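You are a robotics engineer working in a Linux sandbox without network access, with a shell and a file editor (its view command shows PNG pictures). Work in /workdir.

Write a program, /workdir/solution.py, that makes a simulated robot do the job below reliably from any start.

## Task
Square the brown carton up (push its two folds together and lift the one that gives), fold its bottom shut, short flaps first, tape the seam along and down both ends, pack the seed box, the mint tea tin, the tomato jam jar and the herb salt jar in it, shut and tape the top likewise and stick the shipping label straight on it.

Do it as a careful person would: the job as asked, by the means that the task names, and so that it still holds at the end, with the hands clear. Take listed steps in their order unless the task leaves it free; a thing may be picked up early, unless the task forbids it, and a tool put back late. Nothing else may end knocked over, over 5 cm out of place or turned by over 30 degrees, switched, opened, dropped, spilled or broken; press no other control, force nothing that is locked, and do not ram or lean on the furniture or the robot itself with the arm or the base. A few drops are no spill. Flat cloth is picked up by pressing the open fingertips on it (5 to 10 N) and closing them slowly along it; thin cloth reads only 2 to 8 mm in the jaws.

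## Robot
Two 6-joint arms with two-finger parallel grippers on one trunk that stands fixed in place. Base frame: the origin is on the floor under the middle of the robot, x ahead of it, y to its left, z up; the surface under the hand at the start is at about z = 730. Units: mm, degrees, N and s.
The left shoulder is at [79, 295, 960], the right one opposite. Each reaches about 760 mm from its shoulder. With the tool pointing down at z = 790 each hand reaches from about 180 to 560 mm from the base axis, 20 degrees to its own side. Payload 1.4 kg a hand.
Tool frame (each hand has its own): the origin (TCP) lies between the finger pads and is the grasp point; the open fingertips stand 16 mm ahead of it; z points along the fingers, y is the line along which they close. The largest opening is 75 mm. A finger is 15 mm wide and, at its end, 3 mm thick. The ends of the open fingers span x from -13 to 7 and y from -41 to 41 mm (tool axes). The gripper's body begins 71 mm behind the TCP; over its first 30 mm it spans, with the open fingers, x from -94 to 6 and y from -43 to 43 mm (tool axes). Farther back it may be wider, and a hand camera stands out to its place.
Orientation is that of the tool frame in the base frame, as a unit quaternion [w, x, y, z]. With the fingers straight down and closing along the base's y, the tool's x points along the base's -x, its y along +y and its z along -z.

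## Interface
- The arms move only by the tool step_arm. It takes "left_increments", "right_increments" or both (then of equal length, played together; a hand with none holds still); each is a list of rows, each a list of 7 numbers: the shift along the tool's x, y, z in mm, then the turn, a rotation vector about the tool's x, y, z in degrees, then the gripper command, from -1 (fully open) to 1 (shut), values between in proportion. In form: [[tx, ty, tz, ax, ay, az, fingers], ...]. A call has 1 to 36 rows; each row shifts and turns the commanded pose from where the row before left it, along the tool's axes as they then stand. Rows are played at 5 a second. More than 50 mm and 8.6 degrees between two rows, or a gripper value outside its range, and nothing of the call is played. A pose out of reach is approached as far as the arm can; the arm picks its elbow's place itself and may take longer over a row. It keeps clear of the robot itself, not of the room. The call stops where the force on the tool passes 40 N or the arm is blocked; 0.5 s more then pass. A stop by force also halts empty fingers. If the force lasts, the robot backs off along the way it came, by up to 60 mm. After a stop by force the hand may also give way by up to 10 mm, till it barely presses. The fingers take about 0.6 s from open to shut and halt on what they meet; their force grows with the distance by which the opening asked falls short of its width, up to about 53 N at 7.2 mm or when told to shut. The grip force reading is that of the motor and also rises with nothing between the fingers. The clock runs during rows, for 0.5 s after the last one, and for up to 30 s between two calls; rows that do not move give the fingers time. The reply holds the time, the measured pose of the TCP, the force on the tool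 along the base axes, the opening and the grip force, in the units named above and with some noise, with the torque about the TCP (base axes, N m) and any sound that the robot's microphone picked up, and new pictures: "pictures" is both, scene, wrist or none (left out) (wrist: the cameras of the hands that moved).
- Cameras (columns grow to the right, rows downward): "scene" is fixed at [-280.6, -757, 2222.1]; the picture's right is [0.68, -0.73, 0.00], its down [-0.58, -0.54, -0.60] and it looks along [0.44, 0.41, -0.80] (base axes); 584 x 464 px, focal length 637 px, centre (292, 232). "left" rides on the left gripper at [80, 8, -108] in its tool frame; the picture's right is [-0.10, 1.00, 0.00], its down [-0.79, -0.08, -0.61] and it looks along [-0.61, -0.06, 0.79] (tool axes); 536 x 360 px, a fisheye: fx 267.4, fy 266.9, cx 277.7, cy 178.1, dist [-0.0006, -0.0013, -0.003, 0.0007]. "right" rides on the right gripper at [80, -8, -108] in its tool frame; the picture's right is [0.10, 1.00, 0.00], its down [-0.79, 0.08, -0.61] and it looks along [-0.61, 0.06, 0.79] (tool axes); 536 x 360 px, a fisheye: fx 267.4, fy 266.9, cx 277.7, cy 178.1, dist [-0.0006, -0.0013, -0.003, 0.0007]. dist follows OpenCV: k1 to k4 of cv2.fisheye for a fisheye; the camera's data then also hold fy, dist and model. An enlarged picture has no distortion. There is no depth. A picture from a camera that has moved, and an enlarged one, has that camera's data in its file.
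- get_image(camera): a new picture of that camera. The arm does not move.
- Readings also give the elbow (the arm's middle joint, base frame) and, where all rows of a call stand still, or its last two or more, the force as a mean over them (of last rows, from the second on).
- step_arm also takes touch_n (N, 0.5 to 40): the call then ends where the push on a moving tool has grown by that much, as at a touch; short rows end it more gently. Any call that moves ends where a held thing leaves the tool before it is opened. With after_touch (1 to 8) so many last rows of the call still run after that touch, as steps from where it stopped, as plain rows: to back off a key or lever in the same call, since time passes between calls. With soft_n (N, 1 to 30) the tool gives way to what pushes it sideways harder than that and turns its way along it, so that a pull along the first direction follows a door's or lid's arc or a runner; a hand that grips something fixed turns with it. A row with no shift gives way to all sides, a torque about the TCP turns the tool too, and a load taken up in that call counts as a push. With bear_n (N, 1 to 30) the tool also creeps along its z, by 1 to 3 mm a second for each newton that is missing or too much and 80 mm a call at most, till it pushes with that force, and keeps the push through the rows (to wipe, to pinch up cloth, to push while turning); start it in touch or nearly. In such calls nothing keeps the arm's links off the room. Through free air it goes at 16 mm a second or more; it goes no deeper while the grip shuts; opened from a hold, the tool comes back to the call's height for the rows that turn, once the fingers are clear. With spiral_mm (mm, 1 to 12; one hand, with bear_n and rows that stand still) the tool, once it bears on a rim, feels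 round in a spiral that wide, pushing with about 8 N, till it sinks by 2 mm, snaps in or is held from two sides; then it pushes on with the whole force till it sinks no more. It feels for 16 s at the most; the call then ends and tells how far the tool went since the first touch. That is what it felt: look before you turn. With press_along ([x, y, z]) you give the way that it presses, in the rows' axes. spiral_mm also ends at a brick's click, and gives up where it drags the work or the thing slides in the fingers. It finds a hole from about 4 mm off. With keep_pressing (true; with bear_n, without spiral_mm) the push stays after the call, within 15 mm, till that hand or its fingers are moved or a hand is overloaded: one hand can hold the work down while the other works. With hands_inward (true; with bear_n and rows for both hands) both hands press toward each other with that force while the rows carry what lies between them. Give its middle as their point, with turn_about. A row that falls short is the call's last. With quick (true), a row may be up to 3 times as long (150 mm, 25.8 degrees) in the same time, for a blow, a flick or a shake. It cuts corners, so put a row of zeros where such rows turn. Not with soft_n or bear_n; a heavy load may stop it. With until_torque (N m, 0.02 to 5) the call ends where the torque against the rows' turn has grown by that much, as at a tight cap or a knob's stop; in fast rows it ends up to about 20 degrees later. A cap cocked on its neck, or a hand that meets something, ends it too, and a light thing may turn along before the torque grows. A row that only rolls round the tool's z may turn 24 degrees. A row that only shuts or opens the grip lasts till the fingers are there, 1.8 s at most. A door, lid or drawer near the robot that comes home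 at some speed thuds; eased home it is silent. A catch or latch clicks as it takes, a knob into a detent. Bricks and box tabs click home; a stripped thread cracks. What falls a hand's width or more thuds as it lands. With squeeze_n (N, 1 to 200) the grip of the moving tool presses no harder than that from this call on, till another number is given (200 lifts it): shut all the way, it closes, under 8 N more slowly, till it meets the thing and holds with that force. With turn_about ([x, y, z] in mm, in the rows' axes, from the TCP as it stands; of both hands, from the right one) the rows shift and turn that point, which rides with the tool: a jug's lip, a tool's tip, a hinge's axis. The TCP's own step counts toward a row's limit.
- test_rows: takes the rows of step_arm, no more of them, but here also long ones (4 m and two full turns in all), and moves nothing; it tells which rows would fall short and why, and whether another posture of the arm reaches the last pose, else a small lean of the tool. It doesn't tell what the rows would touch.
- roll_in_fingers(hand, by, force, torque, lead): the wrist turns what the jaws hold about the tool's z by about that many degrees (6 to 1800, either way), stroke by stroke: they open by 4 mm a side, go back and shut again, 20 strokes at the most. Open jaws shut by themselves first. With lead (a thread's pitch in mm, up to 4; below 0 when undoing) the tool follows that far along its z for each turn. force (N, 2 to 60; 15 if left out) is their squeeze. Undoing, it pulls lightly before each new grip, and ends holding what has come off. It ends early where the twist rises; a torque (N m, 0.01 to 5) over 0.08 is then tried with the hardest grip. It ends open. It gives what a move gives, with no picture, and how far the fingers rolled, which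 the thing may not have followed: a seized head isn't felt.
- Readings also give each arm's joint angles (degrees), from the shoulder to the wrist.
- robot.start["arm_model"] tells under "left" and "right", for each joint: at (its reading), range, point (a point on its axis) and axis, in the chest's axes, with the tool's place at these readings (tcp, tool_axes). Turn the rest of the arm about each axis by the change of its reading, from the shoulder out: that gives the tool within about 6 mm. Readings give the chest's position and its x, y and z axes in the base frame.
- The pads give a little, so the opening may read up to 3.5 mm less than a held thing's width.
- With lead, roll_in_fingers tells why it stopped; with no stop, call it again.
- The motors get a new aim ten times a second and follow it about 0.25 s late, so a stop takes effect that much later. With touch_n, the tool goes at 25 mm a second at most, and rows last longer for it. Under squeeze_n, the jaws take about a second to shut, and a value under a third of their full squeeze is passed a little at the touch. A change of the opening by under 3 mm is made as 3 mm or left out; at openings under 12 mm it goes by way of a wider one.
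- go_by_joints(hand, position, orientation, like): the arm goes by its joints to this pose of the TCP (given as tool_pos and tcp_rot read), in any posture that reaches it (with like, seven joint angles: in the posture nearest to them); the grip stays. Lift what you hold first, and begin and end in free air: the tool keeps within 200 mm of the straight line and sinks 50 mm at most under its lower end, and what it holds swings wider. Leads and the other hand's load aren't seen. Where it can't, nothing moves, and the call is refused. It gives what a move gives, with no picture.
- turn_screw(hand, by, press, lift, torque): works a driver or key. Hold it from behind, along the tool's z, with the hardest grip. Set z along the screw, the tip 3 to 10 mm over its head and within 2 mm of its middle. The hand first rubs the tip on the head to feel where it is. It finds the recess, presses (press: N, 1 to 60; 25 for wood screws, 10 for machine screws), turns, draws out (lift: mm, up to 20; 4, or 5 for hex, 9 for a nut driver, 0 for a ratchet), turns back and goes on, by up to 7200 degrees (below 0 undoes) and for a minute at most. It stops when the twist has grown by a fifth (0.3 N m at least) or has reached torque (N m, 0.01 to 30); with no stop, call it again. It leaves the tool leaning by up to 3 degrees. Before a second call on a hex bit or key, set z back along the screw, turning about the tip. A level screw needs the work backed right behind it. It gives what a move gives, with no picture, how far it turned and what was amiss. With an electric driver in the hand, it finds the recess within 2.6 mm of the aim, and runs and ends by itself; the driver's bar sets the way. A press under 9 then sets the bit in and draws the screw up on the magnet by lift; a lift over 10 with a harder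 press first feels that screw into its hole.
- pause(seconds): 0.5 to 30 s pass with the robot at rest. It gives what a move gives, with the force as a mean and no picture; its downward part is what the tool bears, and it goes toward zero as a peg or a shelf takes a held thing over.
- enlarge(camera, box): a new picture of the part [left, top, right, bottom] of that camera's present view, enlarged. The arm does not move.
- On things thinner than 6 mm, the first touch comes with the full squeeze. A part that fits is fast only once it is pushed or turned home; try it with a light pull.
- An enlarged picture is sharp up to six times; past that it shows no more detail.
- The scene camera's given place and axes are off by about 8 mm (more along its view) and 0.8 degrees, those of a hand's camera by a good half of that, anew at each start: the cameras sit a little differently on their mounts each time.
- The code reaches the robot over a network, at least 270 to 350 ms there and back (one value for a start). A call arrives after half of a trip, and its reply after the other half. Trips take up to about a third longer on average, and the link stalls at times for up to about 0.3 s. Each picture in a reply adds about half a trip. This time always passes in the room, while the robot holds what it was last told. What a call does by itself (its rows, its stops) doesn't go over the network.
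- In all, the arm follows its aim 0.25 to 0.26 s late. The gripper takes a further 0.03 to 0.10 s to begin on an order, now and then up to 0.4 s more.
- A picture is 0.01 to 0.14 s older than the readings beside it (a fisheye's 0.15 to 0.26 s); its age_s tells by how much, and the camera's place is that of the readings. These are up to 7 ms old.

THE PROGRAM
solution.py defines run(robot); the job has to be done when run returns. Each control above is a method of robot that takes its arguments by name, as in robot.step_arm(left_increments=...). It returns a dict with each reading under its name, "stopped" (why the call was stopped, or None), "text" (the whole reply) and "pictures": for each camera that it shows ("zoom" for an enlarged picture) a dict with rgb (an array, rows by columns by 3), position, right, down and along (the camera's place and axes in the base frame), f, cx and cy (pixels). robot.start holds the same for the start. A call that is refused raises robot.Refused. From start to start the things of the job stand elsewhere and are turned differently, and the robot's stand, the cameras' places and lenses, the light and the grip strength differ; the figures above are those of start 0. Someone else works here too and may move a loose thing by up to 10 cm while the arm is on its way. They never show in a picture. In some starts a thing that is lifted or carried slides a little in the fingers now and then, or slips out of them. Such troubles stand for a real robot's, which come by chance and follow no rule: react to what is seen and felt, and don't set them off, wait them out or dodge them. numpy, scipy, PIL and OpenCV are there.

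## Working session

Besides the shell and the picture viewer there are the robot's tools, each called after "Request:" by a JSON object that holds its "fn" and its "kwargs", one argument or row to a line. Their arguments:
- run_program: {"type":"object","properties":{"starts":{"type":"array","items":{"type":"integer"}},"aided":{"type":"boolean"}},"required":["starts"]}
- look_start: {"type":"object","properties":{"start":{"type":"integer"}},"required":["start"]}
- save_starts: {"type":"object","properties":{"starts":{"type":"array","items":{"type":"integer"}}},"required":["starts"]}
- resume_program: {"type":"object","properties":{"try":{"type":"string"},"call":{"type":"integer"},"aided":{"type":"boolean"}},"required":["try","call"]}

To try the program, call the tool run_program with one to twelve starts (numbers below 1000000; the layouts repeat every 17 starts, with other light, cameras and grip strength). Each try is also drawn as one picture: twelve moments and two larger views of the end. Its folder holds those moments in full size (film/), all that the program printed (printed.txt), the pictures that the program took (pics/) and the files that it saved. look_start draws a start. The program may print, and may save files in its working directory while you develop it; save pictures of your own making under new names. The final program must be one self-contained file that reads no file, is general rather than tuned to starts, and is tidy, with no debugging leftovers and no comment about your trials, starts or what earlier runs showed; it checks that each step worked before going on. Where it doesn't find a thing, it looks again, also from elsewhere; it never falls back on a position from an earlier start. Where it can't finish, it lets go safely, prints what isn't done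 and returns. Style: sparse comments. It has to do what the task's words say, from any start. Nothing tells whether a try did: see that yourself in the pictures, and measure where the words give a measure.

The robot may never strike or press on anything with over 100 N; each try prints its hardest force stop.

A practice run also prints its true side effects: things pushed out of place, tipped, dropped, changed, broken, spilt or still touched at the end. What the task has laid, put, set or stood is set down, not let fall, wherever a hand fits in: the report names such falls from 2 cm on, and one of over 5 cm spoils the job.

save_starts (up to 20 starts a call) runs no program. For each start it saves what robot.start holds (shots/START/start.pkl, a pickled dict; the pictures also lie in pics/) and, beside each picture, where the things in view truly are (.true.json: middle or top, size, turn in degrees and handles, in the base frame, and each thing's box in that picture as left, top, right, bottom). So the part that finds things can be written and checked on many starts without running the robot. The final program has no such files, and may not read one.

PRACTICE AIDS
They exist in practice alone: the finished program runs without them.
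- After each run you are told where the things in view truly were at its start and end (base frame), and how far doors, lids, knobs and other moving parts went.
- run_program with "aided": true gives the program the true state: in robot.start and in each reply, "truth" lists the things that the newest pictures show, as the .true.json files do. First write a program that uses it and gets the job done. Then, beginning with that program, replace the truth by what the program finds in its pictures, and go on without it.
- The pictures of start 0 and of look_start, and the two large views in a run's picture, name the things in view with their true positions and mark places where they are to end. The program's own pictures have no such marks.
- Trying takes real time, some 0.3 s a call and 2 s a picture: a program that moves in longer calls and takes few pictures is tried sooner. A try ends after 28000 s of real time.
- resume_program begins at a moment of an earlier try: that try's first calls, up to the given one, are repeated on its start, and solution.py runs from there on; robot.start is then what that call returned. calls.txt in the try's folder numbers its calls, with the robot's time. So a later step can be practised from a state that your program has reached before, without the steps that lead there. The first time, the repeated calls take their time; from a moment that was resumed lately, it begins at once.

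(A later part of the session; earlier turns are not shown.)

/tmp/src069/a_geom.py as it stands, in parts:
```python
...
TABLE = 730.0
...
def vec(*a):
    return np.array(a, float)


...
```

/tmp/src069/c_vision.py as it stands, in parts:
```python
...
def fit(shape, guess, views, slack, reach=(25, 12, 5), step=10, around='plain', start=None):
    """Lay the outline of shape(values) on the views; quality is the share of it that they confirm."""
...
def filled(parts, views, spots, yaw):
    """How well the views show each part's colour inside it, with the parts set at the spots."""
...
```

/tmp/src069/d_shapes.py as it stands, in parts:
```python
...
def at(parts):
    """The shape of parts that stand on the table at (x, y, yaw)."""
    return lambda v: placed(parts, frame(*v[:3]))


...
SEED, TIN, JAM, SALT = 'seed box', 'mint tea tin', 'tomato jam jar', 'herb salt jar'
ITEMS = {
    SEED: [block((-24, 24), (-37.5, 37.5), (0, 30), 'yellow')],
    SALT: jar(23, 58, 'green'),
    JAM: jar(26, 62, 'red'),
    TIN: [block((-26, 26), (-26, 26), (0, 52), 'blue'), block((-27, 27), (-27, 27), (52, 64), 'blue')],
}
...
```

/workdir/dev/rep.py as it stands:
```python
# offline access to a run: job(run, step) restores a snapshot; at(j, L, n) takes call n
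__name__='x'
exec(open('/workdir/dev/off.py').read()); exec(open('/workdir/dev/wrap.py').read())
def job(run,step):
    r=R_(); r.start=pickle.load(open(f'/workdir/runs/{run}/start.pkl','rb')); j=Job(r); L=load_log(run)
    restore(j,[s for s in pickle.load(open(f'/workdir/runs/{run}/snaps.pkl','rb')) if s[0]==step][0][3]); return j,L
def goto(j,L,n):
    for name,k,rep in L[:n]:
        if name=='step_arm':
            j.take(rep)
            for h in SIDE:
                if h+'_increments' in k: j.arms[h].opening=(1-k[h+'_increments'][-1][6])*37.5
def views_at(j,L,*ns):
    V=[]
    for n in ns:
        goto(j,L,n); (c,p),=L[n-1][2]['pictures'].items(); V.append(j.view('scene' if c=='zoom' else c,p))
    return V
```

```bash
cd /workdir; cat src/c_vision.py
```

```text
# ---------------------------------------------------------------- pictures

# Hue (degrees), saturation and brightness, once the table is made white.
COLOURS = {
    'plain': ((-180, 180), (0, 0.24), (0.33, 9)),
    'card': ((14, 44), (0.27, 1), (0.1, 9)),
    'yellow': ((36, 70), (0.3, 1), (0.2, 9)),
    'gold': ((32, 70), (0.25, 1), (0.12, 9)),
    'red': ((-25, 14), (0.4, 1), (0.1, 9)),
    'green': ((58, 150), (0.25, 1), (0.1, 9)),
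    'blue': ((-170, -110), (0.3, 1), (0.08, 9)),
    'tape': ((14, 42), (0.6, 1), (0.15, 9)),
    'dark': ((-180, 180), (0, 0.6), (0, 0.48)),
    'white': ((-180, 180), (0, 0.24), (0.62, 9)),
}


class View:
    """One picture with its camera; a hand's camera follows the calibration of its arm."""

    def __init__(self, picture, arm=None, robot_balls=(), correction=pose()):
        self.T = correction @ pose(picture['position'], axes(np.asarray(picture['along']), np.asarray(picture['right'])))
        self.f, self.centre = vec(picture['f'], picture.get('fy', picture['f'])), vec(picture['cx'], picture['cy']) - 0.5
        self.lens = np.r_[picture['dist'][::-1], 1] if picture.get('model') == 'fisheye' else None
        self.arm, self.rgb = arm, np.asarray(picture['rgb'])
        if arm:
            self.q = arm.solve(self.T @ inv(arm.mount))[0]
            self.sag = arm.sag(self.q)
            self.follow()
        self.seen = self.unhidden(robot_balls)
        self.balance()

    def follow(self):
        self.T = self.arm.true(self.q, self.sag) @ self.arm.camera

    def project(self, points):
        q = apply(inv(self.T), points)
        if self.lens is None:
            return q[..., :2] / np.maximum(q[..., 2:], 1e-3) * self.f + self.centre
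        r = np.maximum(np.linalg.norm(q[..., :2], axis=-1, keepdims=True), 1e-9)
        angle = np.minimum(np.arctan2(r, q[..., 2:]), 1.6)
        return q[..., :2] / r * angle * np.polyval(self.lens, angle ** 2) * self.f + self.centre

    def on_level(self, pixels, z):
        m = (pixels - self.centre) / self.f
        r = angle = np.maximum(np.linalg.norm(m, axis=-1, keepdims=True), 1e-9)
        if self.lens is None:
            angle = np.arctan(r)
        else:
            for _ in range(3):
                angle = r / np.polyval(self.lens, angle ** 2)
        ray = np.concatenate([m / r * np.sin(angle), np.cos(angle)], -1) @ self.T[:3, :3].T
        return self.T[:3, 3] + ray * (z - self.T[2, 3]) / np.minimum(ray[..., 2:], -1e-3)

    def unhidden(self, balls):
        height, width = self.rgb.shape[:2]
        seen = np.full((height, width), 255, np.uint8)
        if self.lens is not None:
            v, u = np.mgrid[:height, :width]
            seen[(np.hypot(u - self.centre[0], v - self.centre[1]) > self.f[0] * 0.98)] = 0
        for ball in balls:
            away = np.linalg.norm(ball[:3] - self.T[:3, 3])
            if away > 2 * ball[3] and (ball[:3] - self.T[:3, 3]) @ self.T[:3, 2] > 0.1 * away:
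                radius = self.f[0] * np.arcsin(ball[3] / away) * 1.15 + 3
                cv2.circle(seen, self.project(ball[:3]).astype(int).tolist(), int(radius), 0, -1)
        if self.lens is None:
            for part in BODY:
                corners = part.corners()
                corners[:, 2] = corners[:, 2].clip(800, self.T[2, 3] - 300)
                cv2.fillConvexPoly(seen, cv2.convexHull(self.project(corners).clip(-2e4, 2e4).astype(np.int32)), 0)
        return seen

    def balance(self):
        v, u = np.mgrid[:self.rgb.shape[0]:4, :self.rgb.shape[1]:4]
        spot, colour = self.on_level(np.stack([u, v], -1), TABLE), self.rgb[::4, ::4]
        table = (abs(spot[..., 0] - 550) < 350) & (abs(spot[..., 1] + 150) < 550) & (self.seen[::4, ::4] > 0)
        colour = colour[table] if table.sum() > 200 else colour.reshape(-1, 3)
        least = colour.min(1)
        white = np.median(colour[least >= 0.85 * np.percentile(least, 97)], 0)
        image = cv2.GaussianBlur(self.rgb.astype(np.float32), (0, 0), 0.6) / np.maximum(white, 1).astype(np.float32)
        hsv = cv2.cvtColor(image, cv2.COLOR_RGB2HSV)
        hsv[..., 0] = wrap(hsv[..., 0])
        self.image = cv2.convertScaleAbs(image, alpha=200)
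        self.maps = {name: cv2.inRange(hsv, *map(tuple, np.transpose(limits).astype(float))) & self.seen for name, limits in COLOURS.items()}

    def map(self, colours):
        """Where the picture has one of the named colours."""
        return reduce(np.maximum, (self.maps[name] for name in colours.split()))

    @staticmethod
    def sample(image, pixels):
        flat = pixels.reshape(-1, 2).astype(np.float32)
        padded = np.resize(flat, (len(flat) // 1000 + 1, 1000, 2))
        values = cv2.remap(image, padded, None, cv2.INTER_LINEAR).reshape(-1, *image.shape[2:])
        return values[:len(flat)].reshape(*pixels.shape[:-1], *image.shape[2:]) / np.float32(255)

    def sees(self, points, image=None):
        values = self.sample(self.seen if image is None else image, self.project(points))
        if self.arm is None:
            return values
        eye = self.T[:3, 3]
        ray = points - eye
        past_body = eye[0] + ray[..., 0] * ((eye[2] - 880) / np.maximum(-ray[..., 2], 1)).clip(0, 1) > 158
        return values * past_body * (np.linalg.norm(ray, axis=-1) < 620)

    def shows(self, colour, points):
        return self.sees(points, self.map(colour)), self.sees(points)


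def share(views, colour, points):
    """For each point, the share of the views that see it in which it has the colour; nan if none does."""
    hits, seen = np.sum([v.shows(colour, points) for v in views], 0)
    return np.where(seen > 0.5, hits / np.maximum(seen, 0.5), np.nan)


def contour(parts, view, step):
    """Points on the outline of the parts as the view sees it: part index, point in that part, outward direction."""
    eye, found = view.T[:3, 3], []
    for index, part in enumerate(parts):
        normals, offsets = part.planes
        facing, n = normals @ eye > offsets, len(part.outline)
        low, high = (np.c_[part.outline, np.full(n, z)] for z in (part.z0, part.z1))
        local_eye, middle = apply(inv(part.T), eye), (low + high).mean(0) / 2
        for i in range(n):
            j = (i + 1) % n
            for a, b, neighbour in ((low[i], low[j], n), (high[i], high[j], n + 1), (low[j], high[j], j)):
                length = np.linalg.norm(b - a)
                if facing[i] != facing[neighbour] and length > 4:
                    out = unit(np.cross(b - a, a - local_eye))
                    out = part.T[:3, :3] @ out * np.sign(out @ (a - middle))
                    count = int(length / step) + 1
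                    found += [(index, *(a + (b - a) * (k + 0.5) / count), *out) for k in range(count)]
    found = np.array(found).reshape(-1, 7)
    index, local, out = found[:, 0].astype(int), found[:, 1:4], found[:, 4:]
    points = points_on(parts, index, local)
    beside = points + out * np.linalg.norm(points - eye, axis=1, keepdims=True) * 3 / view.f[0]
    keep = view.sees(beside) * view.sees(2 * points - beside) > 0.9
    for part, ray in itertools.product(parts, (beside - eye, points + 0.2 * out - eye)):
        keep &= ~part.blocks(eye, eye + 4 * ray)
    return index[keep], local[keep], out[keep]


def points_on(parts, index, local):
    T = np.array([p.T for p in parts])[index]
    return np.einsum('nij,nj->ni', T[:, :3, :3], local) + T[:, :3, 3]


class Edges:
    """Where a view shows the outline of the parts, sought up to so many mm to either side."""

    def __init__(self, parts, view, reach, step, around='plain'):
        self.view = view
        index, local, out = contour(parts, view, step)
        points = points_on(parts, index, local)
        pixels = view.project(points)
        along = view.project(points + np.cross(out, unit(points - view.T[:3, 3]))) - pixels
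        normal = unit(along[:, ::-1] * (-1, 1))
        scale = ((view.project(points + out) - pixels) * normal).sum(1)
        normal, scale = normal * np.sign(scale)[:, None], abs(scale)
        limit = np.maximum(reach * scale, 3)
        s = np.arange(-int(limit.max(initial=3)) - 4, int(limit.max(initial=3)) + 4.1, 0.5)
        line = pixels[:, None] + s[:, None] * normal[:, None]
        inside, colours = np.zeros(line.shape[:2]), np.array([parts[i].colour for i in index])
        for colour in set(colours):
            inside[colours == colour] = view.sample(view.map(colour), line[colours == colour])
        outside = view.sample(view.map(around), line)
        window = lambda a, shifts: sum(a[:, 8 + k:len(s) - 8 + k] for k in shifts) / len(shifts)
        score = window(inside, range(-6, -1)) * window(outside, range(2, 7)) * (abs(s[8:-8]) <= limit[:, None])
        good = score.max(1, initial=0) > 0.6
        at = s[8:-8][(np.where(score > 0.6, score - 0.3 * abs(s[8:-8]) / limit[:, None], -9)).argmax(1)]
        for _ in range(2):
            across = view.sample(view.image, pixels[:, None] + (at[:, None] + np.arange(-3.5, 3.6, 0.5))[..., None] * normal[:, None])
            inner, outer = across[:, :3].mean(1, keepdims=True), across[:, -3:].mean(1, keepdims=True)
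            mix = ((across[:, 3:-3] - outer) * (inner - outer)).sum(2) / np.maximum(((inner - outer) ** 2).sum(2), 1e-4)
            at = at + mix.clip(0, 1).sum(1) * 0.5 - 2.25
        beyond = len(s) // 2 + 5
        self.tried = (good | (inside[:, beyond] + outside[:, beyond] > 0.5)).sum()
        self.index, self.local, self.normal, self.scale = index[good], local[good], normal[good], scale[good]
        self.pixels = (pixels + at[:, None] * normal)[good]

    def errors(self, parts):
        return ((self.view.project(points_on(parts, self.index, self.local)) - self.pixels) * self.normal).sum(1)


Fit = namedtuple('Fit', 'values quality points doubt')


def fit(shape, guess, views, slack, reach=(25, 12, 5), step=10, around='plain', start=None):
    """Lay the outline of shape(values) on the views; quality is the share of it that they confirm."""
    guess, slack = np.array(guess, float), np.array(slack, float)
    values = guess if start is None else np.array(start, float)
    for r in reach:
        edges = [Edges(shape(values), v, r, step, around) for v in views]

        def misfit(v):
            parts, k = shape(v), max(r / 4, 1)
            errors = np.concatenate([e.errors(parts) / np.hypot(1, e.scale) for e in edges])
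            return np.r_[np.sign(errors) * k * np.sqrt(np.log1p((errors / k) ** 2)), k * (v - guess) / slack]

        result = least_squares(misfit, values, max_nfev=10, x_scale=slack)
        values = result.x
    close = sum((abs(e.errors(shape(values))) < 1 + 2.5 * e.scale).sum() for e in edges)
    doubt = np.sqrt(np.diag(np.linalg.inv(result.jac.T @ result.jac / 9 + np.diag(slack ** -2))))
    return Fit(values, close / max(sum(e.tried for e in edges), 1), close, doubt)


def filled(parts, views, spots, yaw):
    """How well the views show each part's colour inside it, with the parts set at the spots."""
    shares = []
    for p in parts:
        middle = p.outline.mean(0)
        inner = [middle + k * (c - middle) for c in p.outline[::max(len(p.outline) // 4, 1)] for k in (0.45, 0.8)]
        inner = apply(pose(R=rot(Z, yaw)) @ p.T, np.c_[inner, np.resize(np.linspace(p.z0, p.z1, 5)[1:4], len(inner))])
        shares.append(np.nan_to_num(share(views, p.colour, spots[:, None] + inner), nan=0.3).mean(1))
    return np.mean(np.sqrt(shares), 0) ** 2


def likely_places(parts, views, spots, yaws, count=3, apart=25):
    """Where (x, y, yaw) on the table the views show the parts' colours inside them and bare table around."""
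    hull = cv2.convexHull(corners_of(parts)[:, :2].astype(np.float32))[:, 0]
    ring = [a + t * (b - a) for a, b in zip(hull, np.roll(hull, -1, 0)) for t in np.arange(0, 1, 40 / np.linalg.norm(b - a))]
    ring = np.c_[ring + unit(ring - hull.mean(0)) * 14, np.zeros(len(ring))][::max(len(ring) // 16, 1)]
    found, places = [], []
    for yaw in yaws:
        score = filled(parts, views, spots, yaw)
        top = np.argsort(-score)[:max(len(spots) // 5, 40)]
        bare = np.nan_to_num(share(views, 'plain', spots[top, None] + ring @ rot(Z, yaw).T), nan=0.4).mean(1)
        found += [(s, *spot[:2], yaw) for s, spot in zip(score[top] * (1 + bare), spots[top])]
    for _, *place in sorted(found, reverse=True):
        if all(np.linalg.norm(np.subtract(place, p)) > apart for p in places):
            places.append(vec(*place))
            if len(places) == count:
                break
    return places


# ---------------------------------------------------------------- calibration

PEAKS = np.array([(5.5, -39, 15.2), (5.5, 39, 15.2)])


def fingertips(views):
    """Where a hand's pictures show the peaks of its open fingers."""
    found = [[], []]
    for view, k in itertools.product(views, (0, 1)):
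        u, v = view.project(apply(view.T @ inv(view.arm.mount), PEAKS[k])).astype(int)
        patch = cv2.resize(view.rgb[v - 26:v + 44, u - 26:u + 27].astype(np.float32), None, fx=4, fy=4, interpolation=cv2.INTER_CUBIC).max(2)
        dark = patch < (np.percentile(patch, 6) + np.percentile(patch[:40], 50)) / 2
        blobs = cv2.connectedComponents(dark.astype(np.uint8))[1]
        rows, columns = np.nonzero(blobs == np.bincount(blobs[-1], dark[-1]).argmax())
        if rows.min() > 8:
            found[k].append((vec(columns[rows < rows.min() + 8].mean(), rows.min()) + 0.5) / 4 - 26.5 + (u, v))
    return np.array([np.median(f, 0) if f else (np.nan, np.nan) for f in found])


def calibrate(arms, views, shape, guess):
    """Find the errors of both arms, and the place of a thing of known shape, from the hands' views of it."""
    spread = np.tile(np.repeat((4, 0.5, 1.2, 2.2, 5, 0.35), 3), 2)
    own = [[v for v in views if v.arm is arm] for arm in arms]
    peaks = [fingertips(v) for v in own]

    def use(values):
        for k, arm in enumerate(arms):
            arm.set_errors(values[18 * k:18 * k + 18])
        for view in views:
            view.follow()
        return shape(values[36:])

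    def misfit(values):
        parts = use(values)
        tips = [v.project(apply(v.T @ inv(v.arm.camera), PEAKS)) - p for (v, *_), p in zip(own, peaks)]
        return np.r_[np.concatenate([e.errors(parts) for e in edges]) * 0.4, np.nan_to_num(tips).ravel() * 0.6, values[:36] / spread / 2]

    values = np.r_[np.zeros(36), guess]
    for reach in (45, 25, 12, 6, 4, 3):
        parts = use(values)
        edges = [Edges(parts, view, reach, 10) for view in views]
        values = least_squares(misfit, values, loss='soft_l1', f_scale=max(reach / 25, 0.25), max_nfev=8, x_scale='jac').x
    parts = use(values)
    close = sum((abs(e.errors(parts)) < 2).sum() for e in edges)
    return Fit(values[36:], close / max(sum(e.tried for e in edges), 1), close, None)
```

```bash
cd /workdir; cat > /tmp/e1.py <<'E'
exec(open('/workdir/dev/rep.py').read())
j,L=job('069_start42',1)
V=views_at(j,L,47,49,51) if False else None
for i,(n,k,rep) in enumerate(L[:52]):
    if n!='step_arm': print(i+1,n,end='; ')
print()
V=views_at(j,L,47,49,51)
parts=ITEMS[JAM]
for p in parts: print(p.colour,p.z0,p.z1,np.ptp(p.outline,axis=0))
for vs in ([V[0]],[V[1]],[V[2]],V):
    f=fit(at(parts),vec(355,18,0),vs,(20,20,25),(18,8,4),6)
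    c=filled(parts,vs,vec(*f.values[:2],TABLE)[None],f.values[2])[0]
    f2=fit(at(parts),vec(355,18,0),vs,(20,20,25),(18,8,4),6,'plain card')
    print(f.values.round(),round(f.quality,2),f.points,round(c,2),'|',f2.values.round(),round(f2.quality,2),f2.points, [np.nan_to_num(0)])
cv2.imwrite('/tmp/v.png',np.hstack([v.rgb[...,::-1] for v in V]))
E
python3 /tmp/e1.py; cat src/d_shapes.py | head -80
```

```text
3 get_image; 5 get_image; 7 get_image; 9 get_image; 11 get_image; 13 get_image; 15 get_image; 18 get_image; 20 get_image; 22 get_image; 24 get_image; 26 get_image; 28 get_image; 30 get_image; 33 get_image; 35 get_image; 37 get_image; 47 get_image; 49 get_image; 51 get_image; 
red 0 50 [50.2 50.2]
gold 50 62 [52.3 52.3]
[355.  20. -19.] 0.34 24 0.25 | [357.  15. -16.] 0.6 41 [np.int64(0)]
[355.   1. -11.] 0.41 18 0.27 | [353.   2.  13.] 0.44 26 [np.int64(0)]
[341.   8.   0.] 0.15 10 0.48 | [355.  25. -13.] 0.66 49 [np.int64(0)]
[354.  20. -16.] 0.26 52 0.45 | [355.  20. -20.] 0.56 118 [np.int64(0)]
# ---------------------------------------------------------------- the things

CARD, FLAP = 3.5, 80.0
WIDE, LONG, HIGH = 80.0, 115.0, 50.5  # half of the carton's inner sizes
OPEN, BEGUN, HALF, TENT, SHUT = (0, 0, -3, 0), (0, 58, -3, 58), (0, 87, 50, 87), (47, 87, 50, 87), (90, 90, 90, 90)


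def carton(square=90, upper=(0, 0, 0, 0), lower=(0, 0, 0, 0)):
    """The carton about its middle, open along z. Its flaps (front, left, back, right) are folded in by the angles."""
    across, parts = WIDE * vec(sin(square), -cos(square), 0), []
    sides = ((-across, 180), (LONG * Y, square), (across, 0), (-LONG * Y, 180 + square))
    for k, (middle, facing) in enumerate(sides):
        S, half, height = pose(middle, rot(Z, facing)), (LONG, WIDE)[k % 2], HIGH - CARD * (k % 2)
        parts.append(block((0, CARD), (-half, half), (-height, height), 'card', S))
        for s, angle in ((1, upper[k]), (-1, lower[k])):
            parts.append(block((0, CARD), (3 - half, half - 3), (0, s * FLAP), 'card', S @ pose(s * height * Z, rot(Y, -s * angle))))
    return parts


def lying(square, far_flaps=0):
    """The carton on a long wall, about the middle of that wall, open towards the robot."""
    return placed(carton(square, lower=[far_flaps] * 4), pose((0, -WIDE * cos(square), CARD + WIDE * sin(square)), rot(Y, -90)))


# How the carton stands, named by the height of its upper creases.
LYING, ON_WALL, ON_FLAPS, ON_BOTTOM = 0, 2 * WIDE, 2 * HIGH + FLAP, 2 * HIGH + CARD


def carton_at(stance, v):
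    """The carton at (x, y, yaw, square and, if it stands on end, the upper flaps' angles)."""
    if stance in (LYING, ON_WALL):
        return placed(lying(v[3], 90 * (stance == ON_WALL)), frame(*v[:3]))
    return placed(carton(v[3], v[4:], [90 * (stance == ON_BOTTOM)] * 4), frame(*v[:3], TABLE + stance - HIGH))


def at(parts):
    """The shape of parts that stand on the table at (x, y, yaw)."""
    return lambda v: placed(parts, frame(*v[:3]))


def jar(radius, height, colour):
    return [cylinder(radius - 1, (0, height - 12), colour), cylinder(radius, (height - 12, height), 'gold')]


def resting(parts, R):
    """The parts turned by R and set on the table about their middle."""
    corners = corners_of(parts) @ R.T
    low, high = corners.min(0), corners.max(0)
    return placed(parts, pose(-vec(*(low + high)[:2] / 2, low[2]), R))


FLAT = lying(2)
SEED, TIN, JAM, SALT = 'seed box', 'mint tea tin', 'tomato jam jar', 'herb salt jar'
ITEMS = {
    SEED: [block((-24, 24), (-37.5, 37.5), (0, 30), 'yellow')],
    SALT: jar(23, 58, 'green'),
    JAM: jar(26, 62, 'red'),
    TIN: [block((-26, 26), (-26, 26), (0, 52), 'blue'), block((-27, 27), (-27, 27), (52, 64), 'blue')],
}
FALLEN = {SEED: [rot(Y, 90), rot(X, 90)], TIN: [rot(X, 90)], SALT: [rot(X, 90), rot(X, 180)], JAM: [rot(X, 90), rot(X, 180)]}

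# The tape gun on its side, x from the handle to the roller.
GUN = [block((-153, -34), (-28, -6), (11, 45), 'red'), cylinder(53, (5, 53), 'tape', (35, 9)), cylinder(12, (4, 54), 'dark', (141.5, -49))]
GUN_BALLS = np.vstack([beads((-140, -17, 28), (-30, -17, 28), 18), beads((75, -35, 29), (135, -42, 29), 24),
                       [(35 + 28 * cos(a), 9 + 28 * sin(a), 29, 27) for a in range(0, 360, 45)]])
ROLLER = vec(141.5, -49, 29)
FALLEN['gun'] = [rot(X, 180), rot(X, -90) @ rot(Z, -21), rot(X, 90) @ rot(Z, 6.4)]

# The label on its feeder, x pointing away from the edge that stands free.
LABEL = [block((-57, 57), (-38, 38), (74.7, 75), 'white')]
FEEDER = [block((-26, 83), (-58, 58), (0, 74), 'dark')]


def beyond(edge):
    """The instruction card that leans at the back of the table, and the room behind the table."""
    return [block((0, 200), (-470, 60), (0, 310), T=pose((edge + 420, 0, TABLE), rot(Y, 28))), block((edge + 560, 1500), (-1000, 1000), (TABLE, 1500))]
```

View /tmp/v.png

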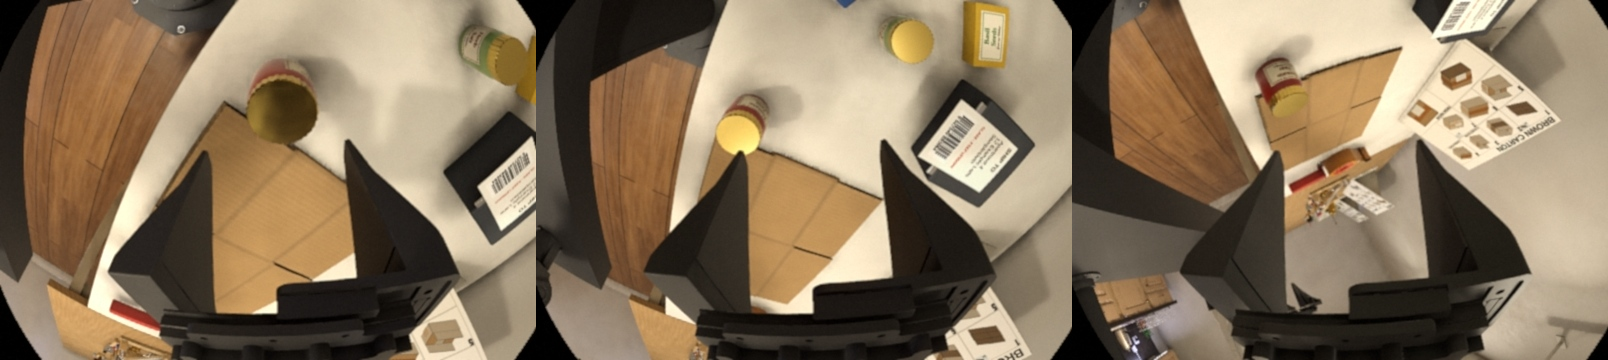

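```bash
cd /workdir; cat src/j_tape.py
```

```text
# ---------------------------------------------------------------- tape

GUN_WEIGHT, GUN_CENTRE, HANDLE = 4.5, vec(10, 0, 29), vec(0, 22, 34)
SHIFTING_GRIPS = [pose((-70, -17, 27), pointing(turn, tilt)) for turn, tilts in ((0, (0, 12, 24, 34)), (180, (0, 12, 24))) for tilt in tilts]
Pick = namedtuple('Pick', 'ease grip lean rest', defaults=[None] * 3)


def leaning(grip, lean):
    """A grip that leans across the handle to reach farther; as the jaws shut, they roll the gun into line."""
    return pose(grip[:3, 3] + abs(lean) / 5 * Z, rot(X, lean) @ grip[:3, :3])


def backed(T, by):
    return T @ pose(-by * Z)


class Taping(Building):
    def gun_frame(self):
        return frame(*self.known['gun'].place) @ self.known['gun'].parts[0].T

    def gun_ease(self, T, floor=-np.inf):
        way = Reach('right', lambda *_: [T, shifted(T, 50 * Z), backed(T, 80)], opening=50)
        return self.ease(way, None, self.obstacles('gun') + [UNDER], floor)[0]

    def gun_picks(self, grips):
        """How well the hand gets at the gun as it lies with each grip, leaning no more than it must."""
        G, picks = self.gun_frame(), []
        for grip in grips:
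            leans = [lean for lean in (0, 12, -12, 22, -22) if clearance(balls_at(leaning(grip, lean), hand_balls(50)), GUN[1:]) > 0]
            picks += sorted((Pick(min(self.gun_ease(G @ leaning(grip, lean)), 3.5 - abs(lean) / 14 if lean else AMPLE), grip, lean) for lean in leans),
                            key=lambda pick: pick.ease)[-1:]
        return picks

    def best_move(self, picks, rest, floor=-np.inf):
        moves = [p._replace(ease=min(p.ease, self.gun_ease(rest @ p.grip, floor)), rest=rest) for p in picks if p.ease > floor]
        return max(moves, key=lambda move: move.ease, default=Pick(-np.inf))

    def take_gun(self, grip, lean, rest):
        """Grip the gun, to be set down later at rest; False if it is not where it was taken to be."""
        G = self.gun_frame()
        self.travel('right', backed(G @ leaning(grip, lean), 85), 60 - abs(lean) / 4, hold=2)
        self.find_again('gun', self.glance(corners_of(self.things['gun']), ['right']), 'right')
        if max(np.divide(gap(G, self.gun_frame()), (20, 10))) > 1:
            return False
        T = self.gun_frame() @ leaning(grip, lean)
        self.move(right=[backed(T, 40), T], mm=15, hold=2)
        self.jaws('right', 45, 35, 27, 20, 10, 0, squeeze_n=200)
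        del self.things['gun']
        self.grip, self.gun_rest = grip, rest
        self.check_handle()
        self.right.load, self.right.carried = [(GUN_WEIGHT * Z, apply(inv(grip), GUN_CENTRE))], balls_at(inv(grip), GUN_BALLS)
        return True

    def check_handle(self):
        self.check_grip('right', abs(self.grip[:3, 1]) @ HANDLE)

    def lay_gun(self):
        T, flat = self.gun_rest @ self.grip, self.gun_rest[2, 2] > 0.99
        self.move(right=shifted(T, 12 * Z), mm=15, hold=1)
        self.move(right=T, mm=5, hold=1)
        self.right.release()
        self.check_handle()
        self.move(right=T, hold=1)
        self.jaws('right', 55 if flat else 70)
        if flat:
            self.note('gun', Seen(GUN, planar(self.gun_rest), 1))
        self.move(right=backed(T, 85), mm=18 if flat else 8)

    def return_gun(self):
        if len(self.right.carried):
            self.travel('right', shifted(self.gun_rest @ self.grip, 50 * Z), speed=0.7)
            self.lay_gun()

    def look_for_gun(self):
        place = apply(self.right.now() @ inv(self.grip), GUN_CENTRE)
        self.things['gun'] = placed([cylinder(160, (0, 110), None)], frame(*place[:2], 0))
        self.jaws('right', 60, hold=1)
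        self.rise('right', by=max(TABLE + 170 - self.tip('right')[2], 20))
        spots = around(place, 150, 50) + 20 * Z
        views = self.look('right', spots, 3, (300, 420)) + [self.overview(spots)]
        seen = self.search('gun', views, around(place, 224, 14), True)
        if seen.score > 0.42:
            self.note('gun', seen)
        else:
            self.seek('gun', views, True)

    def rolling_move(self):
        """A move that sets a fallen gun down so far rolled that it tips a quarter turn towards its proper side."""
        parts, down, best = self.obstacles('gun'), np.round(-self.gun_frame()[2, :3]), Pick(-np.inf)
        P = resting(GUN, rot(X, -102) @ rot(Z, -21) if down[2] else rot(X, -42 * down[1]))[0].T
        picks = self.gun_picks([pose((-60, -17, 28), axes(down, s * X) @ rot(Y, t)) for t in (0, 15, -15, 30, -30) for s in (1, -1)])
        for place in grid(self.gun_home[0] + np.arange(-80, 81, 40), self.gun_home[1] + np.arange(-40, 81, 40), range(0, 360, 20)):
            balls = balls_at(frame(*place) @ P, GUN_BALLS)
            room = min(clearance(balls, parts) - 45, balls[:, 0].min() - self.edge - 25) / 3
            if room > best.ease:
                move = self.best_move(picks, frame(*place) @ P, best.ease)
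                best = max(best, move._replace(ease=min(move.ease, room)), key=lambda b: b.ease)
        return best

    def drag_gun(self):
        G = self.gun_frame()
        flat = abs(G[2, 2]) > 0.9
        return self.drag('gun', apply(G, (35, 9, 29)) + (26 if flat else 53) * Z, 35 if flat else 15, balls_at(G, GUN_BALLS), 12 if flat else 7)

    def shift_gun(self, *places):
        """Lay the gun at the first of the places that one grip allows; failing that, make it easier to get at."""
        G, picks = self.gun_frame(), self.gun_picks(SHIFTING_GRIPS)
        moves = [self.best_move(picks, frame(*place)) for place in places]
        move = max(moves, key=lambda m: min(m.ease, -1))
        if move.ease < -1 and G[2, 2] < 0.9:
            move = max(move, self.rolling_move(), key=lambda m: m.ease)
        if move.ease < -1 and self.drag_gun():
            return
        if move.ease < -8:
            raise Trouble('the tape gun is out of reach')
        if self.take_gun(*move[1:]):
            if move.lean or G[2, 2] < 0.9 or max(np.divide(gap(G, move.rest), (180, 100))) > 1:
                self.rise('right', by=50, mm=10)
                self.return_gun()
            else:
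                self.rise('right', by=15, mm=8)
                self.lay_gun()

    def ready_place(self):
        """Where the gun has to lie to be taken with the camera towards its roller, as taping needs."""
        (shape, here, _), parts, best = self.known['gun'], self.obstacles('gun'), (-np.inf, None)
        places = [planar(shifted(frame(*self.gun_home) @ frame(-20, 0, yaw - self.gun_home[2], 0) @ pose(20 * X), (dx, dy, 0)))
                  for dx, dy, yaw in grid(range(-150, 91, 30), range(-60, 121, 30), range(0, 81, 8))]
        near = here if distance(here, self.gun_home) < 250 else self.gun_home
        for place in [here] * (shape is GUN) + sorted(places, key=lambda p: distance(p, near)):
            cost, F = (distance(place, near) / 80 + 3) * (place is not here), frame(*place)
            least = min(AMPLE, clearance(balls_at(F, GUN_BALLS), parts) / 3, (place[0] - self.edge - 75) / 3, (place[1] - self.gun_home[1] + 45) / 3)
            for grips in ([GUN_GRIP], SHIFTING_GRIPS[:4])[:1 + (place is not here)]:
                if least - cost > best[0]:
                    least = min(least, max(self.gun_ease(F @ grip, best[0] + cost) for grip in grips))
            best = max(best, (least - cost, place), key=lambda b: b[0])
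        return best[1]

    def with_gun(self, action):
        """Repeat the action until it reports success; before each round the gun is set down, or found if it fell."""
        for _ in range(18):
            if len(self.right.carried):
                self.attempt(self.return_gun)
            elif 'gun' not in self.things:
                self.attempt(self.look_for_gun)
            elif self.attempt(action):
                return
        raise Trouble('the tape gun could not be handled')

    def ready_gun(self):
        place = self.ready_place()
        return place is self.known['gun'].place or self.shift_gun(place, self.gun_home)

    def fetch_gun(self):
        if self.ready_gun() and self.take_gun(GUN_GRIP, 0, self.gun_frame()):
            self.move(right=shifted(self.right.now(), 50 * Z), mm=12)
            self.travel('right', roller_at(self.crease_frame(), -185, -35, 115), hold=3, speed=0.7)
            self.check_handle()
            return True

    def gun_back_home(self):
        if max(np.divide(gap(self.gun_frame(), frame(*self.gun_home)), (20, 10))) < 1:
            return True
        self.shift_gun(self.gun_home, self.ready_place())
        if 'gun' in self.things:
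            self.find_again('gun', self.glance(corners_of(self.things['gun']), ['right']), 'right')

    def tape_sounds(self):
        """Since the last call: a rip for each piece of tape that was laid, a snap where the strip ended."""
        sounds, self.heard = [s for s in self.heard if s in ('rip', 'snap')], []
        return sounds

    def lay_tape(self):
        """One strip, up the right end, along the seam and down the left end; tells for each if the tape was heard to run there."""
        C = self.crease_frame()
        tilt, way = self.option(BRIDGING, C), self.option(PINNING, C)
        roller = lambda y, z, slope, along=0, down=0: roller_at(C, y, z, slope, (along, -down), self.grip)
        reached = lambda: apply(inv(C), self.tip('right', apply(inv(self.grip), ROLLER)))[1:] - (0, CARD)
        self.travel('left', bridge(C, 75, tilt), 75)
        self.move(left=[bridge(C, 45, tilt), bridge(C, 22, tilt, 3)], mm=8)
        self.move(left=[bridge(C, 10, tilt, 10), bridge(C, 0, tilt, 21)], mm=6, hold=2, openings={'left': (70, 64, 58, 52, 46, 40)})
        self.move(right=roller(-150, -58, 120), mm=15, deg=4, hold=1)
        self.move(right=[roller(-130.5, -58, 120), roller(-130.5, -58, 120, 6.5)], mm=5, hold=2)
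        self.tape_sounds()
        self.move(right=[roller(-130.5, -30, 118, 6.5), roller(-130.5, -10, 114, 6.5)], mm=7, deg=4, hold=2)
        wall, right_end = reached()[0], self.tape_sounds()[-1:] == ['rip']
        # The soft wrist springs forward as the roller clears the edge, so it is set down again where it left the card.
        for z in range(-3, 22, 4):
            self.move(right=roller(-130.5, z, 110, 6), mm=5, hold=1)
            if reached()[0] > wall + 12:
                break
        landing = max(reached()[0] - 13, -113)
        self.move(right=[roller(landing, 13, 106), roller(landing, 12, 106, 0, 9)], mm=8, deg=4, hold=2)
        self.move(right=[roller(y, 12, 85, 0, 9) for y in (-60, -30)], mm=7, deg=3, hold=2)
        self.move(left=[bridge(C, 0, tilt), bridge(C, 45, tilt)], mm=12)
        self.move(left=corner_pin(C, 40, way), openings={'left': [0]})
        self.move(left=[corner_pin(C, 8, way), corner_pin(C, -2, way)], mm=8, hold=2)
        self.move(left=corner_pin(C, self.tip('left')[2] - C[2, 3] - CARD - 2, way, 15), mm=8, hold=1)
        self.move(right=[roller(35, 12, 70, 0, 9), roller(90, 11, 42, 0, 8)], mm=10, deg=4, hold=2)
        lag, level = reached() - (90, 0)
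        for y in range(110, 160, 6):
            self.move(right=roller(y - lag, min(level, 12) + 3, 39, 0, 6), mm=6, hold=2)
            if reached()[1] < level - 5:
                break
        self.move(right=[roller(max(reached()[0], 132), -11, 39, 0, 2), roller(130, -11, 39, -7, 1)], mm=7, hold=2)
        seam = self.tape_sounds()
        for force in (7, 10):
            self.move(right=[roller(130, -11, 39, -force, 1), roller(130, -58, 39, -force, 1)], mm=5, hold=2)
            left_end = self.tape_sounds()
            if left_end:
                break
        for slope in (54, 60, 66):
            self.move(right=roller(130, -58, slope, -6, 1), mm=5, deg=4, hold=2)
            if 'snap' in self.tape_sounds():
                break
        self.move(right=[roller(162, -50, slope), roller(162, 40, 75)], mm=15, deg=4)
        self.move(right=roller(-190, 45, 110), left=[corner_pin(C, 30, way), corner_pin(C, 70, way)])
        return right_end, len(seam) >= 7 and 'snap' not in seam, left_end[:1] == ['rip']

    def tape(self):
        covered = np.zeros(3, bool)
        for _ in range(3):
            self.settle(TAPING)
            self.park('left')
            self.with_gun(self.fetch_gun)
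            covered |= self.attempt(self.lay_tape) or False
            self.park('left')
            self.with_gun(self.ready_gun)
            shut = self.locate_standing(self.box, SHUT, TENT, hands=['right'])[[4, 6]].min() > 75
            if shut and covered.all():
                return
        if not (shut or covered.all()):
            raise Trouble('the tape does not hold')
        print('The tape may have a gap.')
```

```bash
cd /workdir; cat src/b_arm.py
```

```text
# ---------------------------------------------------------------- arms

SIDE = {'left': 1.0, 'right': -1.0}
OTHER = {'left': 'right', 'right': 'left'}
Q_LOW, Q_HIGH = vec(-148, -88, 2, -88, 2, -118), vec(173, 118, 175, 88, 178, 118)
JOINT_STIFFNESS = vec(250, 400, 250, 20, 15, 9)  # N m per radian
FRICTION = vec(0.1, 0.22, 0.2, 0.5, 0.55, 0.55)  # degrees by which the joints stay behind
SAG = vec(0, 2.1, 0, 3.9, 13, 0)  # degrees that the readings miss, per metre of the hand's lever
TIP = vec(0, 0, 16)
BODY = [block((-200, 166), (-440, 440), (600, 892)), block((-105, -25), (-40, 40), (865, 1800))]

# A tool pose, and the force that the tool is to exert at one of its points.
Aim = namedtuple('Aim', 'T force at', defaults=((0, 0, 0), (0, 0, 0)))


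def touch(F, place, R, point=TIP, force=(0, 0, 0)):
    """Bring a point of the tool to a place; place, tool axes and force are given in the frame F."""
    return Aim(F @ pose(vec(*place) - R @ point, R), F[:3, :3] @ force, point)


def beads(a, b, radius):
    n = int(np.linalg.norm(np.subtract(b, a)) / radius) + 2
    return np.c_[np.linspace(a, b, n), np.full(n, radius)]


def balls_at(T, balls):
    return np.c_[apply(T, balls[:, :3]), balls[:, 3]]


EMPTY = np.zeros((0, 4))
FINGER = np.array([(3, 12, 4), (-4, 12, 4), (1, 2, 6), (-10, 0, 5), (-1, -12, 8), (-18, -12, 7), (-3, -30, 11),
                   (-22, -28, 10), (-38, -30, 8), (-6, -52, 13), (-30, -50, 13), (-55, -50, 12), (-84, -58, 11)], float)
PALM = np.vstack([beads((-8, y, -77), (-80, y, -77), 16) for y in (-29, 0, 29)]
                 + [beads((-44, 0, -100), (-44, 0, -166), 31), beads((-10, 0, -137), (70, 0, -128), 9), [(87, 0, -120, 19)]])
WRIST = np.vstack([beads((-74, 0, 0), (-30, 0, 10), 40), beads((0, 0, 0), (0, 0, 68), 32), [(18 * cos(a), 18 * sin(a), 87, 15) for a in range(0, 360, 60)]])


def hand_balls(opening):
    x, z, r = FINGER.T
    return np.vstack([np.c_[x, s * (opening / 2 + 0.8 * r), z, r] for s in (1, -1)] + [PALM])


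class Arm:
    def __init__(self, name):
        self.name, s = name, SIDE[name]
        self.base = pose((60, 300 * s, 919))
        self.points = np.array([(60, 0, 919), (80, 0, 960), (80, 0, 1224), (325, 0, 1284), (399, 0, 1284), (434, 0, 1284)]) + 300 * s * Y
        self.joint_axes = [-s * Z, Y, Y, Y, s * Z, -s * X]
        self.tool = pose((565.3, 300 * s, 1240), axes(X, -Z))
        self.mount, self.cmd, self.read = pose(), None, None
        self.set_errors(np.zeros(18))
        self.opening, self.last_stop, self.slack, self.adrift = 75.0, np.zeros(6), np.zeros(6), False
        self.release()

    def release(self):
        self.load, self.carried = [], EMPTY

    def set_errors(self, e):
        """How the true arm differs from its readings: at the base, in the joints and at the camera."""
        self.errors = np.array(e)
        self.base_error = self.base @ pose(e[:3], spin(e[3:6] - Y)) @ inv(self.base)
        self.joint_error = self.errors[6:12]
        self.camera = shifted(self.mount, e[12:15]) @ pose(R=spin(e[15:18]))

    def chain(self, q):
        R, p, joints = np.eye(3), np.zeros(3), []
        for point, axis, angle in zip(self.points, self.joint_axes, q - vec(0, 0, 90, 0, 90, 0)):
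            pivot = R @ point + p
            joints.append((pivot, R @ axis))
            R = R @ rot(axis, angle)
            p = pivot - R @ point
        return pose(p, R) @ self.tool, joints

    def solve(self, T):
        """Joint angles for a pose as read, and how many degrees they keep from the limits."""
        s, x, z = SIDE[self.name], T[:3, 0], T[:3, 2]
        w = T[:3, 3] - 166.3 * z - 44 * x - vec(60, 300 * s, 960)
        azimuth = np.arctan2(w[1], w[0])
        out, across = vec(np.cos(azimuth), np.sin(azimuth), 0), vec(-np.sin(azimuth), np.cos(azimuth), 0)
        pitch = np.arctan2(-z[2], z @ out)
        pitch += 2 * np.pi * (pitch < -0.75 * np.pi)
        ahead, under = out * np.cos(pitch) - Z * np.sin(pitch), -out * np.sin(pitch) - Z * np.cos(pitch)
        yaw = np.arcsin(np.clip(z @ across, -1, 1))
        roll = np.arctan2(-under @ T[:3, 1], under @ x)
        r, h = (w - 74 * ahead) @ out - 20, (w - 74 * ahead)[2]
        reach = np.hypot(r, h)
        bend = np.arccos(np.clip((reach ** 2 - 264 ** 2 - 252.24 ** 2) / (2 * 264 * 252.24), -1, 1))
        shoulder = np.arctan2(r, h) - np.arctan2(252.24 * np.sin(bend), 264 + 252.24 * np.cos(bend))
        q = np.degrees([-s * azimuth, shoulder, bend, pitch - shoulder - bend, s * yaw, -s * roll]) + vec(0, 0, 13.76, 76.24, 90, 0)
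        return q, min((q - Q_LOW).min(), (Q_HIGH - q).min(), (516 - reach) / 2)

    def torques(self, q, loads):
        T, joints = self.chain(q)
        pivots, directions = map(np.array, zip(*joints))
        return sum((np.cross(apply(T, at) - pivots, f) * directions).sum(1) for f, at in loads) / 1000

    def sag(self, q):
        return SAG * self.torques(q, [(-Z, (-44, 0, -110))])

    def true(self, q, sag=None):
        return self.base_error @ self.chain(q + self.joint_error + (self.sag(q) if sag is None else sag))[0]

    def now(self):
        return self.true(self.solve(self.read)[0])

    def joints_for(self, aim):
        """Joint angles to command so that the soft joints end at the aim, and their margin."""
        aim = aim if isinstance(aim, Aim) else Aim(aim)
        q, margin = self.solve(inv(self.base_error) @ aim.T)
        loads = [(f, at) for f, at in self.load + [aim[1:]] if any(f)]
        q = q - self.joint_error - self.sag(q) + (np.degrees(self.torques(q, loads) / JOINT_STIFFNESS) if loads else 0)
        return q, min(margin + 2, (q - Q_LOW).min(), (Q_HIGH - q).min()) if q[2] > 30 else min(margin, 2)

    def lead(self, q):
        """By how much to aim beyond the next stop q, to make up for friction."""
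        self.slack, self.last_stop = np.clip(self.slack + q - self.last_stop, -FRICTION, FRICTION), q
        return self.slack

    def command(self, aim):
        unloaded = self.joints_for(aim.T if isinstance(aim, Aim) else aim)[0]
        return self.chain(self.joints_for(aim)[0] + self.lead(unloaded))[0]

    def balls(self, q, opening=None, carried=None):
        """Spheres (x, y, z, radius) that fill the arm, the hand and what it carries."""
        T, joints = self.true(q), self.chain(q + self.joint_error)[1]
        p = [pivot for pivot, _ in joints]
        knee = p[3] - 215 * rot(joints[2][1], 13.76) @ unit(p[3] - p[2])
        hand = np.vstack([hand_balls(self.opening if opening is None else opening), self.carried if carried is None else carried])
        wrist = pose(p[4], axes(SIDE[self.name] * joints[4][1], p[4] - p[3]))
        links = np.vstack([beads(p[1] + 0.3 * (p[2] - p[1]), p[2], 40), *(beads(p[2] + s * joints[2][1], knee + s * joints[2][1], 45) for s in (-22, 22)),
                           beads(knee, p[3], 38), balls_at(wrist, WRIST)])
        return np.vstack([balls_at(self.base_error, links), balls_at(T, hand)])

    def balls_now(self):
        return self.balls(self.solve(self.read)[0])


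def clearance(balls, parts):
    return min([(p.distance(balls[:, :3]) - balls[:, 3]).min(initial=999) for p in parts], default=999)


def spacing(a, b):
    d2 = (a[:, :3] ** 2).sum(1)[:, None] + (b[:, :3] ** 2).sum(1) - 2 * a[:, :3] @ b[:, :3].T
    return (np.sqrt(d2.clip(0)) - a[:, 3:] - b[:, 3]).min()


class Motion:
    """Moves the arms in true coordinates and keeps track of what stands on the table."""

    def __init__(self, robot):
        self.robot, self.heard, self.things = robot, [], {}
        self.arms = {h: Arm(h) for h in SIDE}
        self.left, self.right = self.arms.values()
        self.take(robot.start)
        for arm in self.arms.values():
            arm.cmd = arm.read

    def take(self, reply):
        self.reply = reply
        for h, arm in self.arms.items():
            w, *v = reply[h + '_tcp_rot']
            arm.read = pose(reply[h + '_tool_pos'], rot(unit(v), 2 * np.degrees(np.arctan2(np.linalg.norm(v), w))))
        for line in reply['text'].splitlines():
            if line.startswith('heard:'):
                self.heard += [sound.strip() for sound in line[6:].split(',')]

    def width(self, hand):
        return self.reply[hand + '_width']

    def force(self, hand):
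        return vec(*self.reply.get(hand + '_mean force', self.reply[hand + '_force']))

    def play(self, paths, openings=None, **options):
        """Play commanded poses, one a row."""
        count = max(map(len, paths.values()))
        for first in range(0, count, 36):
            rows = {h: [] for h in paths}
            for h, i in itertools.product(paths, range(first, min(first + 36, count))):
                arm, T = self.arms[h], paths[h][min(i, len(paths[h]) - 1)]
                if openings and h in openings:
                    arm.opening = openings[h][min(i, len(openings[h]) - 1)]
                mm, deg = gap(arm.cmd, T)
                T = blend(arm.cmd, T, min(1, 49 / max(mm, 1), 8.5 / max(deg, 1)))
                step, arm.cmd = inv(arm.cmd) @ T, T
                rows[h].append([*step[:3, 3].tolist(), *rotvec(step[:3, :3]).tolist(), float(1 - arm.opening / 37.5)])
            self.take(self.robot.step_arm(**{h + '_increments': r for h, r in rows.items()}, **options))
            stopped, text = self.reply['stopped'], self.reply['text']
            for h in paths:
                if (stopped or f'{h} hand out of reach' in text) and (stopped or not self.anchor(h)):
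                    arm = self.arms[h]
                    arm.cmd = arm.chain(arm.joints_for(arm.now())[0])[0] if arm.load else arm.read
                    self.anchor(h)
            if stopped:
                raise (Slipped if 'left the tool' in stopped else Trouble)(stopped)

    def anchor(self, hand):
        """Rows are steps from the commanded pose, which a stop or a row that falls short leaves in doubt: set it anew."""
        arm = self.arms[hand]
        arm.adrift = True
        with suppress(self.robot.Refused):
            self.take(self.robot.go_by_joints(hand=hand, position=arm.cmd[:3, 3].tolist(), orientation=quaternion(arm.cmd[:3, :3]).tolist(),
                                              like=self.reply[hand + '_joint angles']))
            arm.adrift = bool(self.reply['stopped'])
        return not arm.adrift

    def tip(self, hand, point=TIP):
        return apply(self.arms[hand].now(), point)

    def move(self, mm=25, deg=6, hold=0, openings=None, **goals):
        """Go through the aims on straight lines, both hands in step."""
        if not goals:
            return
        goals = {h: g if isinstance(g, list) else [g] for h, g in goals.items()}
        paths, now = {h: [] for h in goals}, {h: self.arms[h].cmd for h in goals}
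        for k in range(max(map(len, goals.values()))):
            to = {h: self.arms[h].command(g[min(k, len(g) - 1)]) for h, g in goals.items()}
            n = int(np.ceil(max(max(np.divide(gap(now[h], to[h]), (mm, deg))) for h in goals) + 0.01))
            for h in goals:
                paths[h] += [blend(now[h], to[h], (i + 1) / n) for i in range(n)]
            now = to
        self.play({h: p + p[-1:] * hold for h, p in paths.items()}, openings)

    def jaws(self, hand, *openings, hold=3, **options):
        self.play({hand: [self.arms[hand].cmd] * (len(openings) + hold)}, {hand: openings}, **options)

    def rest(self, seconds):
        self.take(self.robot.pause(seconds=seconds))

    def rise(self, *hands, by=60, mm=20):
        self.move(mm=mm, **{h: shifted(self.arms[h].now(), by * Z) for h in hands})

    def obstacles(self, *but):
        return [p for name, parts in self.things.items() if name not in but for p in parts]

    def room(self, hand, q, parts, other=None, opening=None):
        """The least distance of an arm at these angles from the table, the robot and the parts."""
        balls = self.arms[hand].balls(q, opening)
        least = min((balls[:, 2] - balls[:, 3]).min() - TABLE, clearance(balls, parts + BODY))
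        return least if other is None else min(least, spacing(balls, other))

    def travel(self, hand, goal, opening=None, hold=0, speed=1.0):
        """Go to the aim in joint space, over or round whatever is in the way."""
        arm = self.arms[hand]
        arm.opening = arm.opening if opening is None else opening
        parts, other = self.obstacles(), self.arms[OTHER[hand]].balls_now()
        start, end = arm.solve(arm.cmd)[0], arm.joints_for(goal)[0]
        room = lambda q: self.room(hand, q, parts, other)
        need = min(25, room(start) - 3, room(end) - 3)

        def between(a, b, step):
            return list(np.linspace(a, b, int(abs(b - a).max() / step) + 2)[1:])

        def raised(q, up, back):
            T = shifted(arm.true(q), up * Z + back * unit((arm.base[:3, 3] - arm.true(q)[:3, 3]) * (1, 1, 0)))
            return np.clip(arm.joints_for(T)[0], Q_LOW + 3, Q_HIGH - 3)

        def routes():
            yield []
            for up, back in ((50, 0), (100, 20), (170, 60), (60, 100), (240, 120)):
                a, b = raised(start, up, back), raised(end, up, back)
                yield from ([raised((start + end) / 2, up, back)], [a], [b], [a, b])
            for turn, up in itertools.product((start[0], end[0], 0, -25), (0, 100)):
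                home = vec(turn, -15, 90, 70, 90, (start[5] + end[5]) / 2)
                yield [raised(start, up, 0), home, raised(end, up, 0)]

        best = -np.inf, None
        for via in routes():
            stops, least = [start, *via, end], np.inf
            for q in (q for a, b in zip(stops, stops[1:]) for q in between(a, b, 4)):
                least = min(least, room(q))
                if least < best[0]:
                    break
            best = max(best, (least, stops), key=lambda r: r[0])
            if least >= need:
                break
        if best[0] < min(need, 0) - 10 or spacing(arm.balls(end), other) < -12:
            raise Trouble(f'the {hand} arm has no free way')
        stops = [start] + [q + arm.lead(q) for q in best[1][1:]]
        dense = [arm.chain(q)[0] for a, b in zip(stops, stops[1:]) for q in between(a, b, 0.5)]
        length = np.cumsum([max(np.divide(gap(A, B), (40 * speed, 7.5 * speed))) for A, B in zip([arm.cmd] + dense, dense)])
        t = np.linspace(0, 1, int(length[-1] * 1.2) + 3)[1:]
        rows = np.searchsorted(length, length[-1] * (t - 0.35 * sin(360 * t) / np.pi / 2)).clip(max=len(dense) - 1)
        self.play({hand: [dense[i] for i in rows[:-1]] + dense[-1:] * (hold + 1)})
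        if arm.adrift:
            self.anchor(hand)
```

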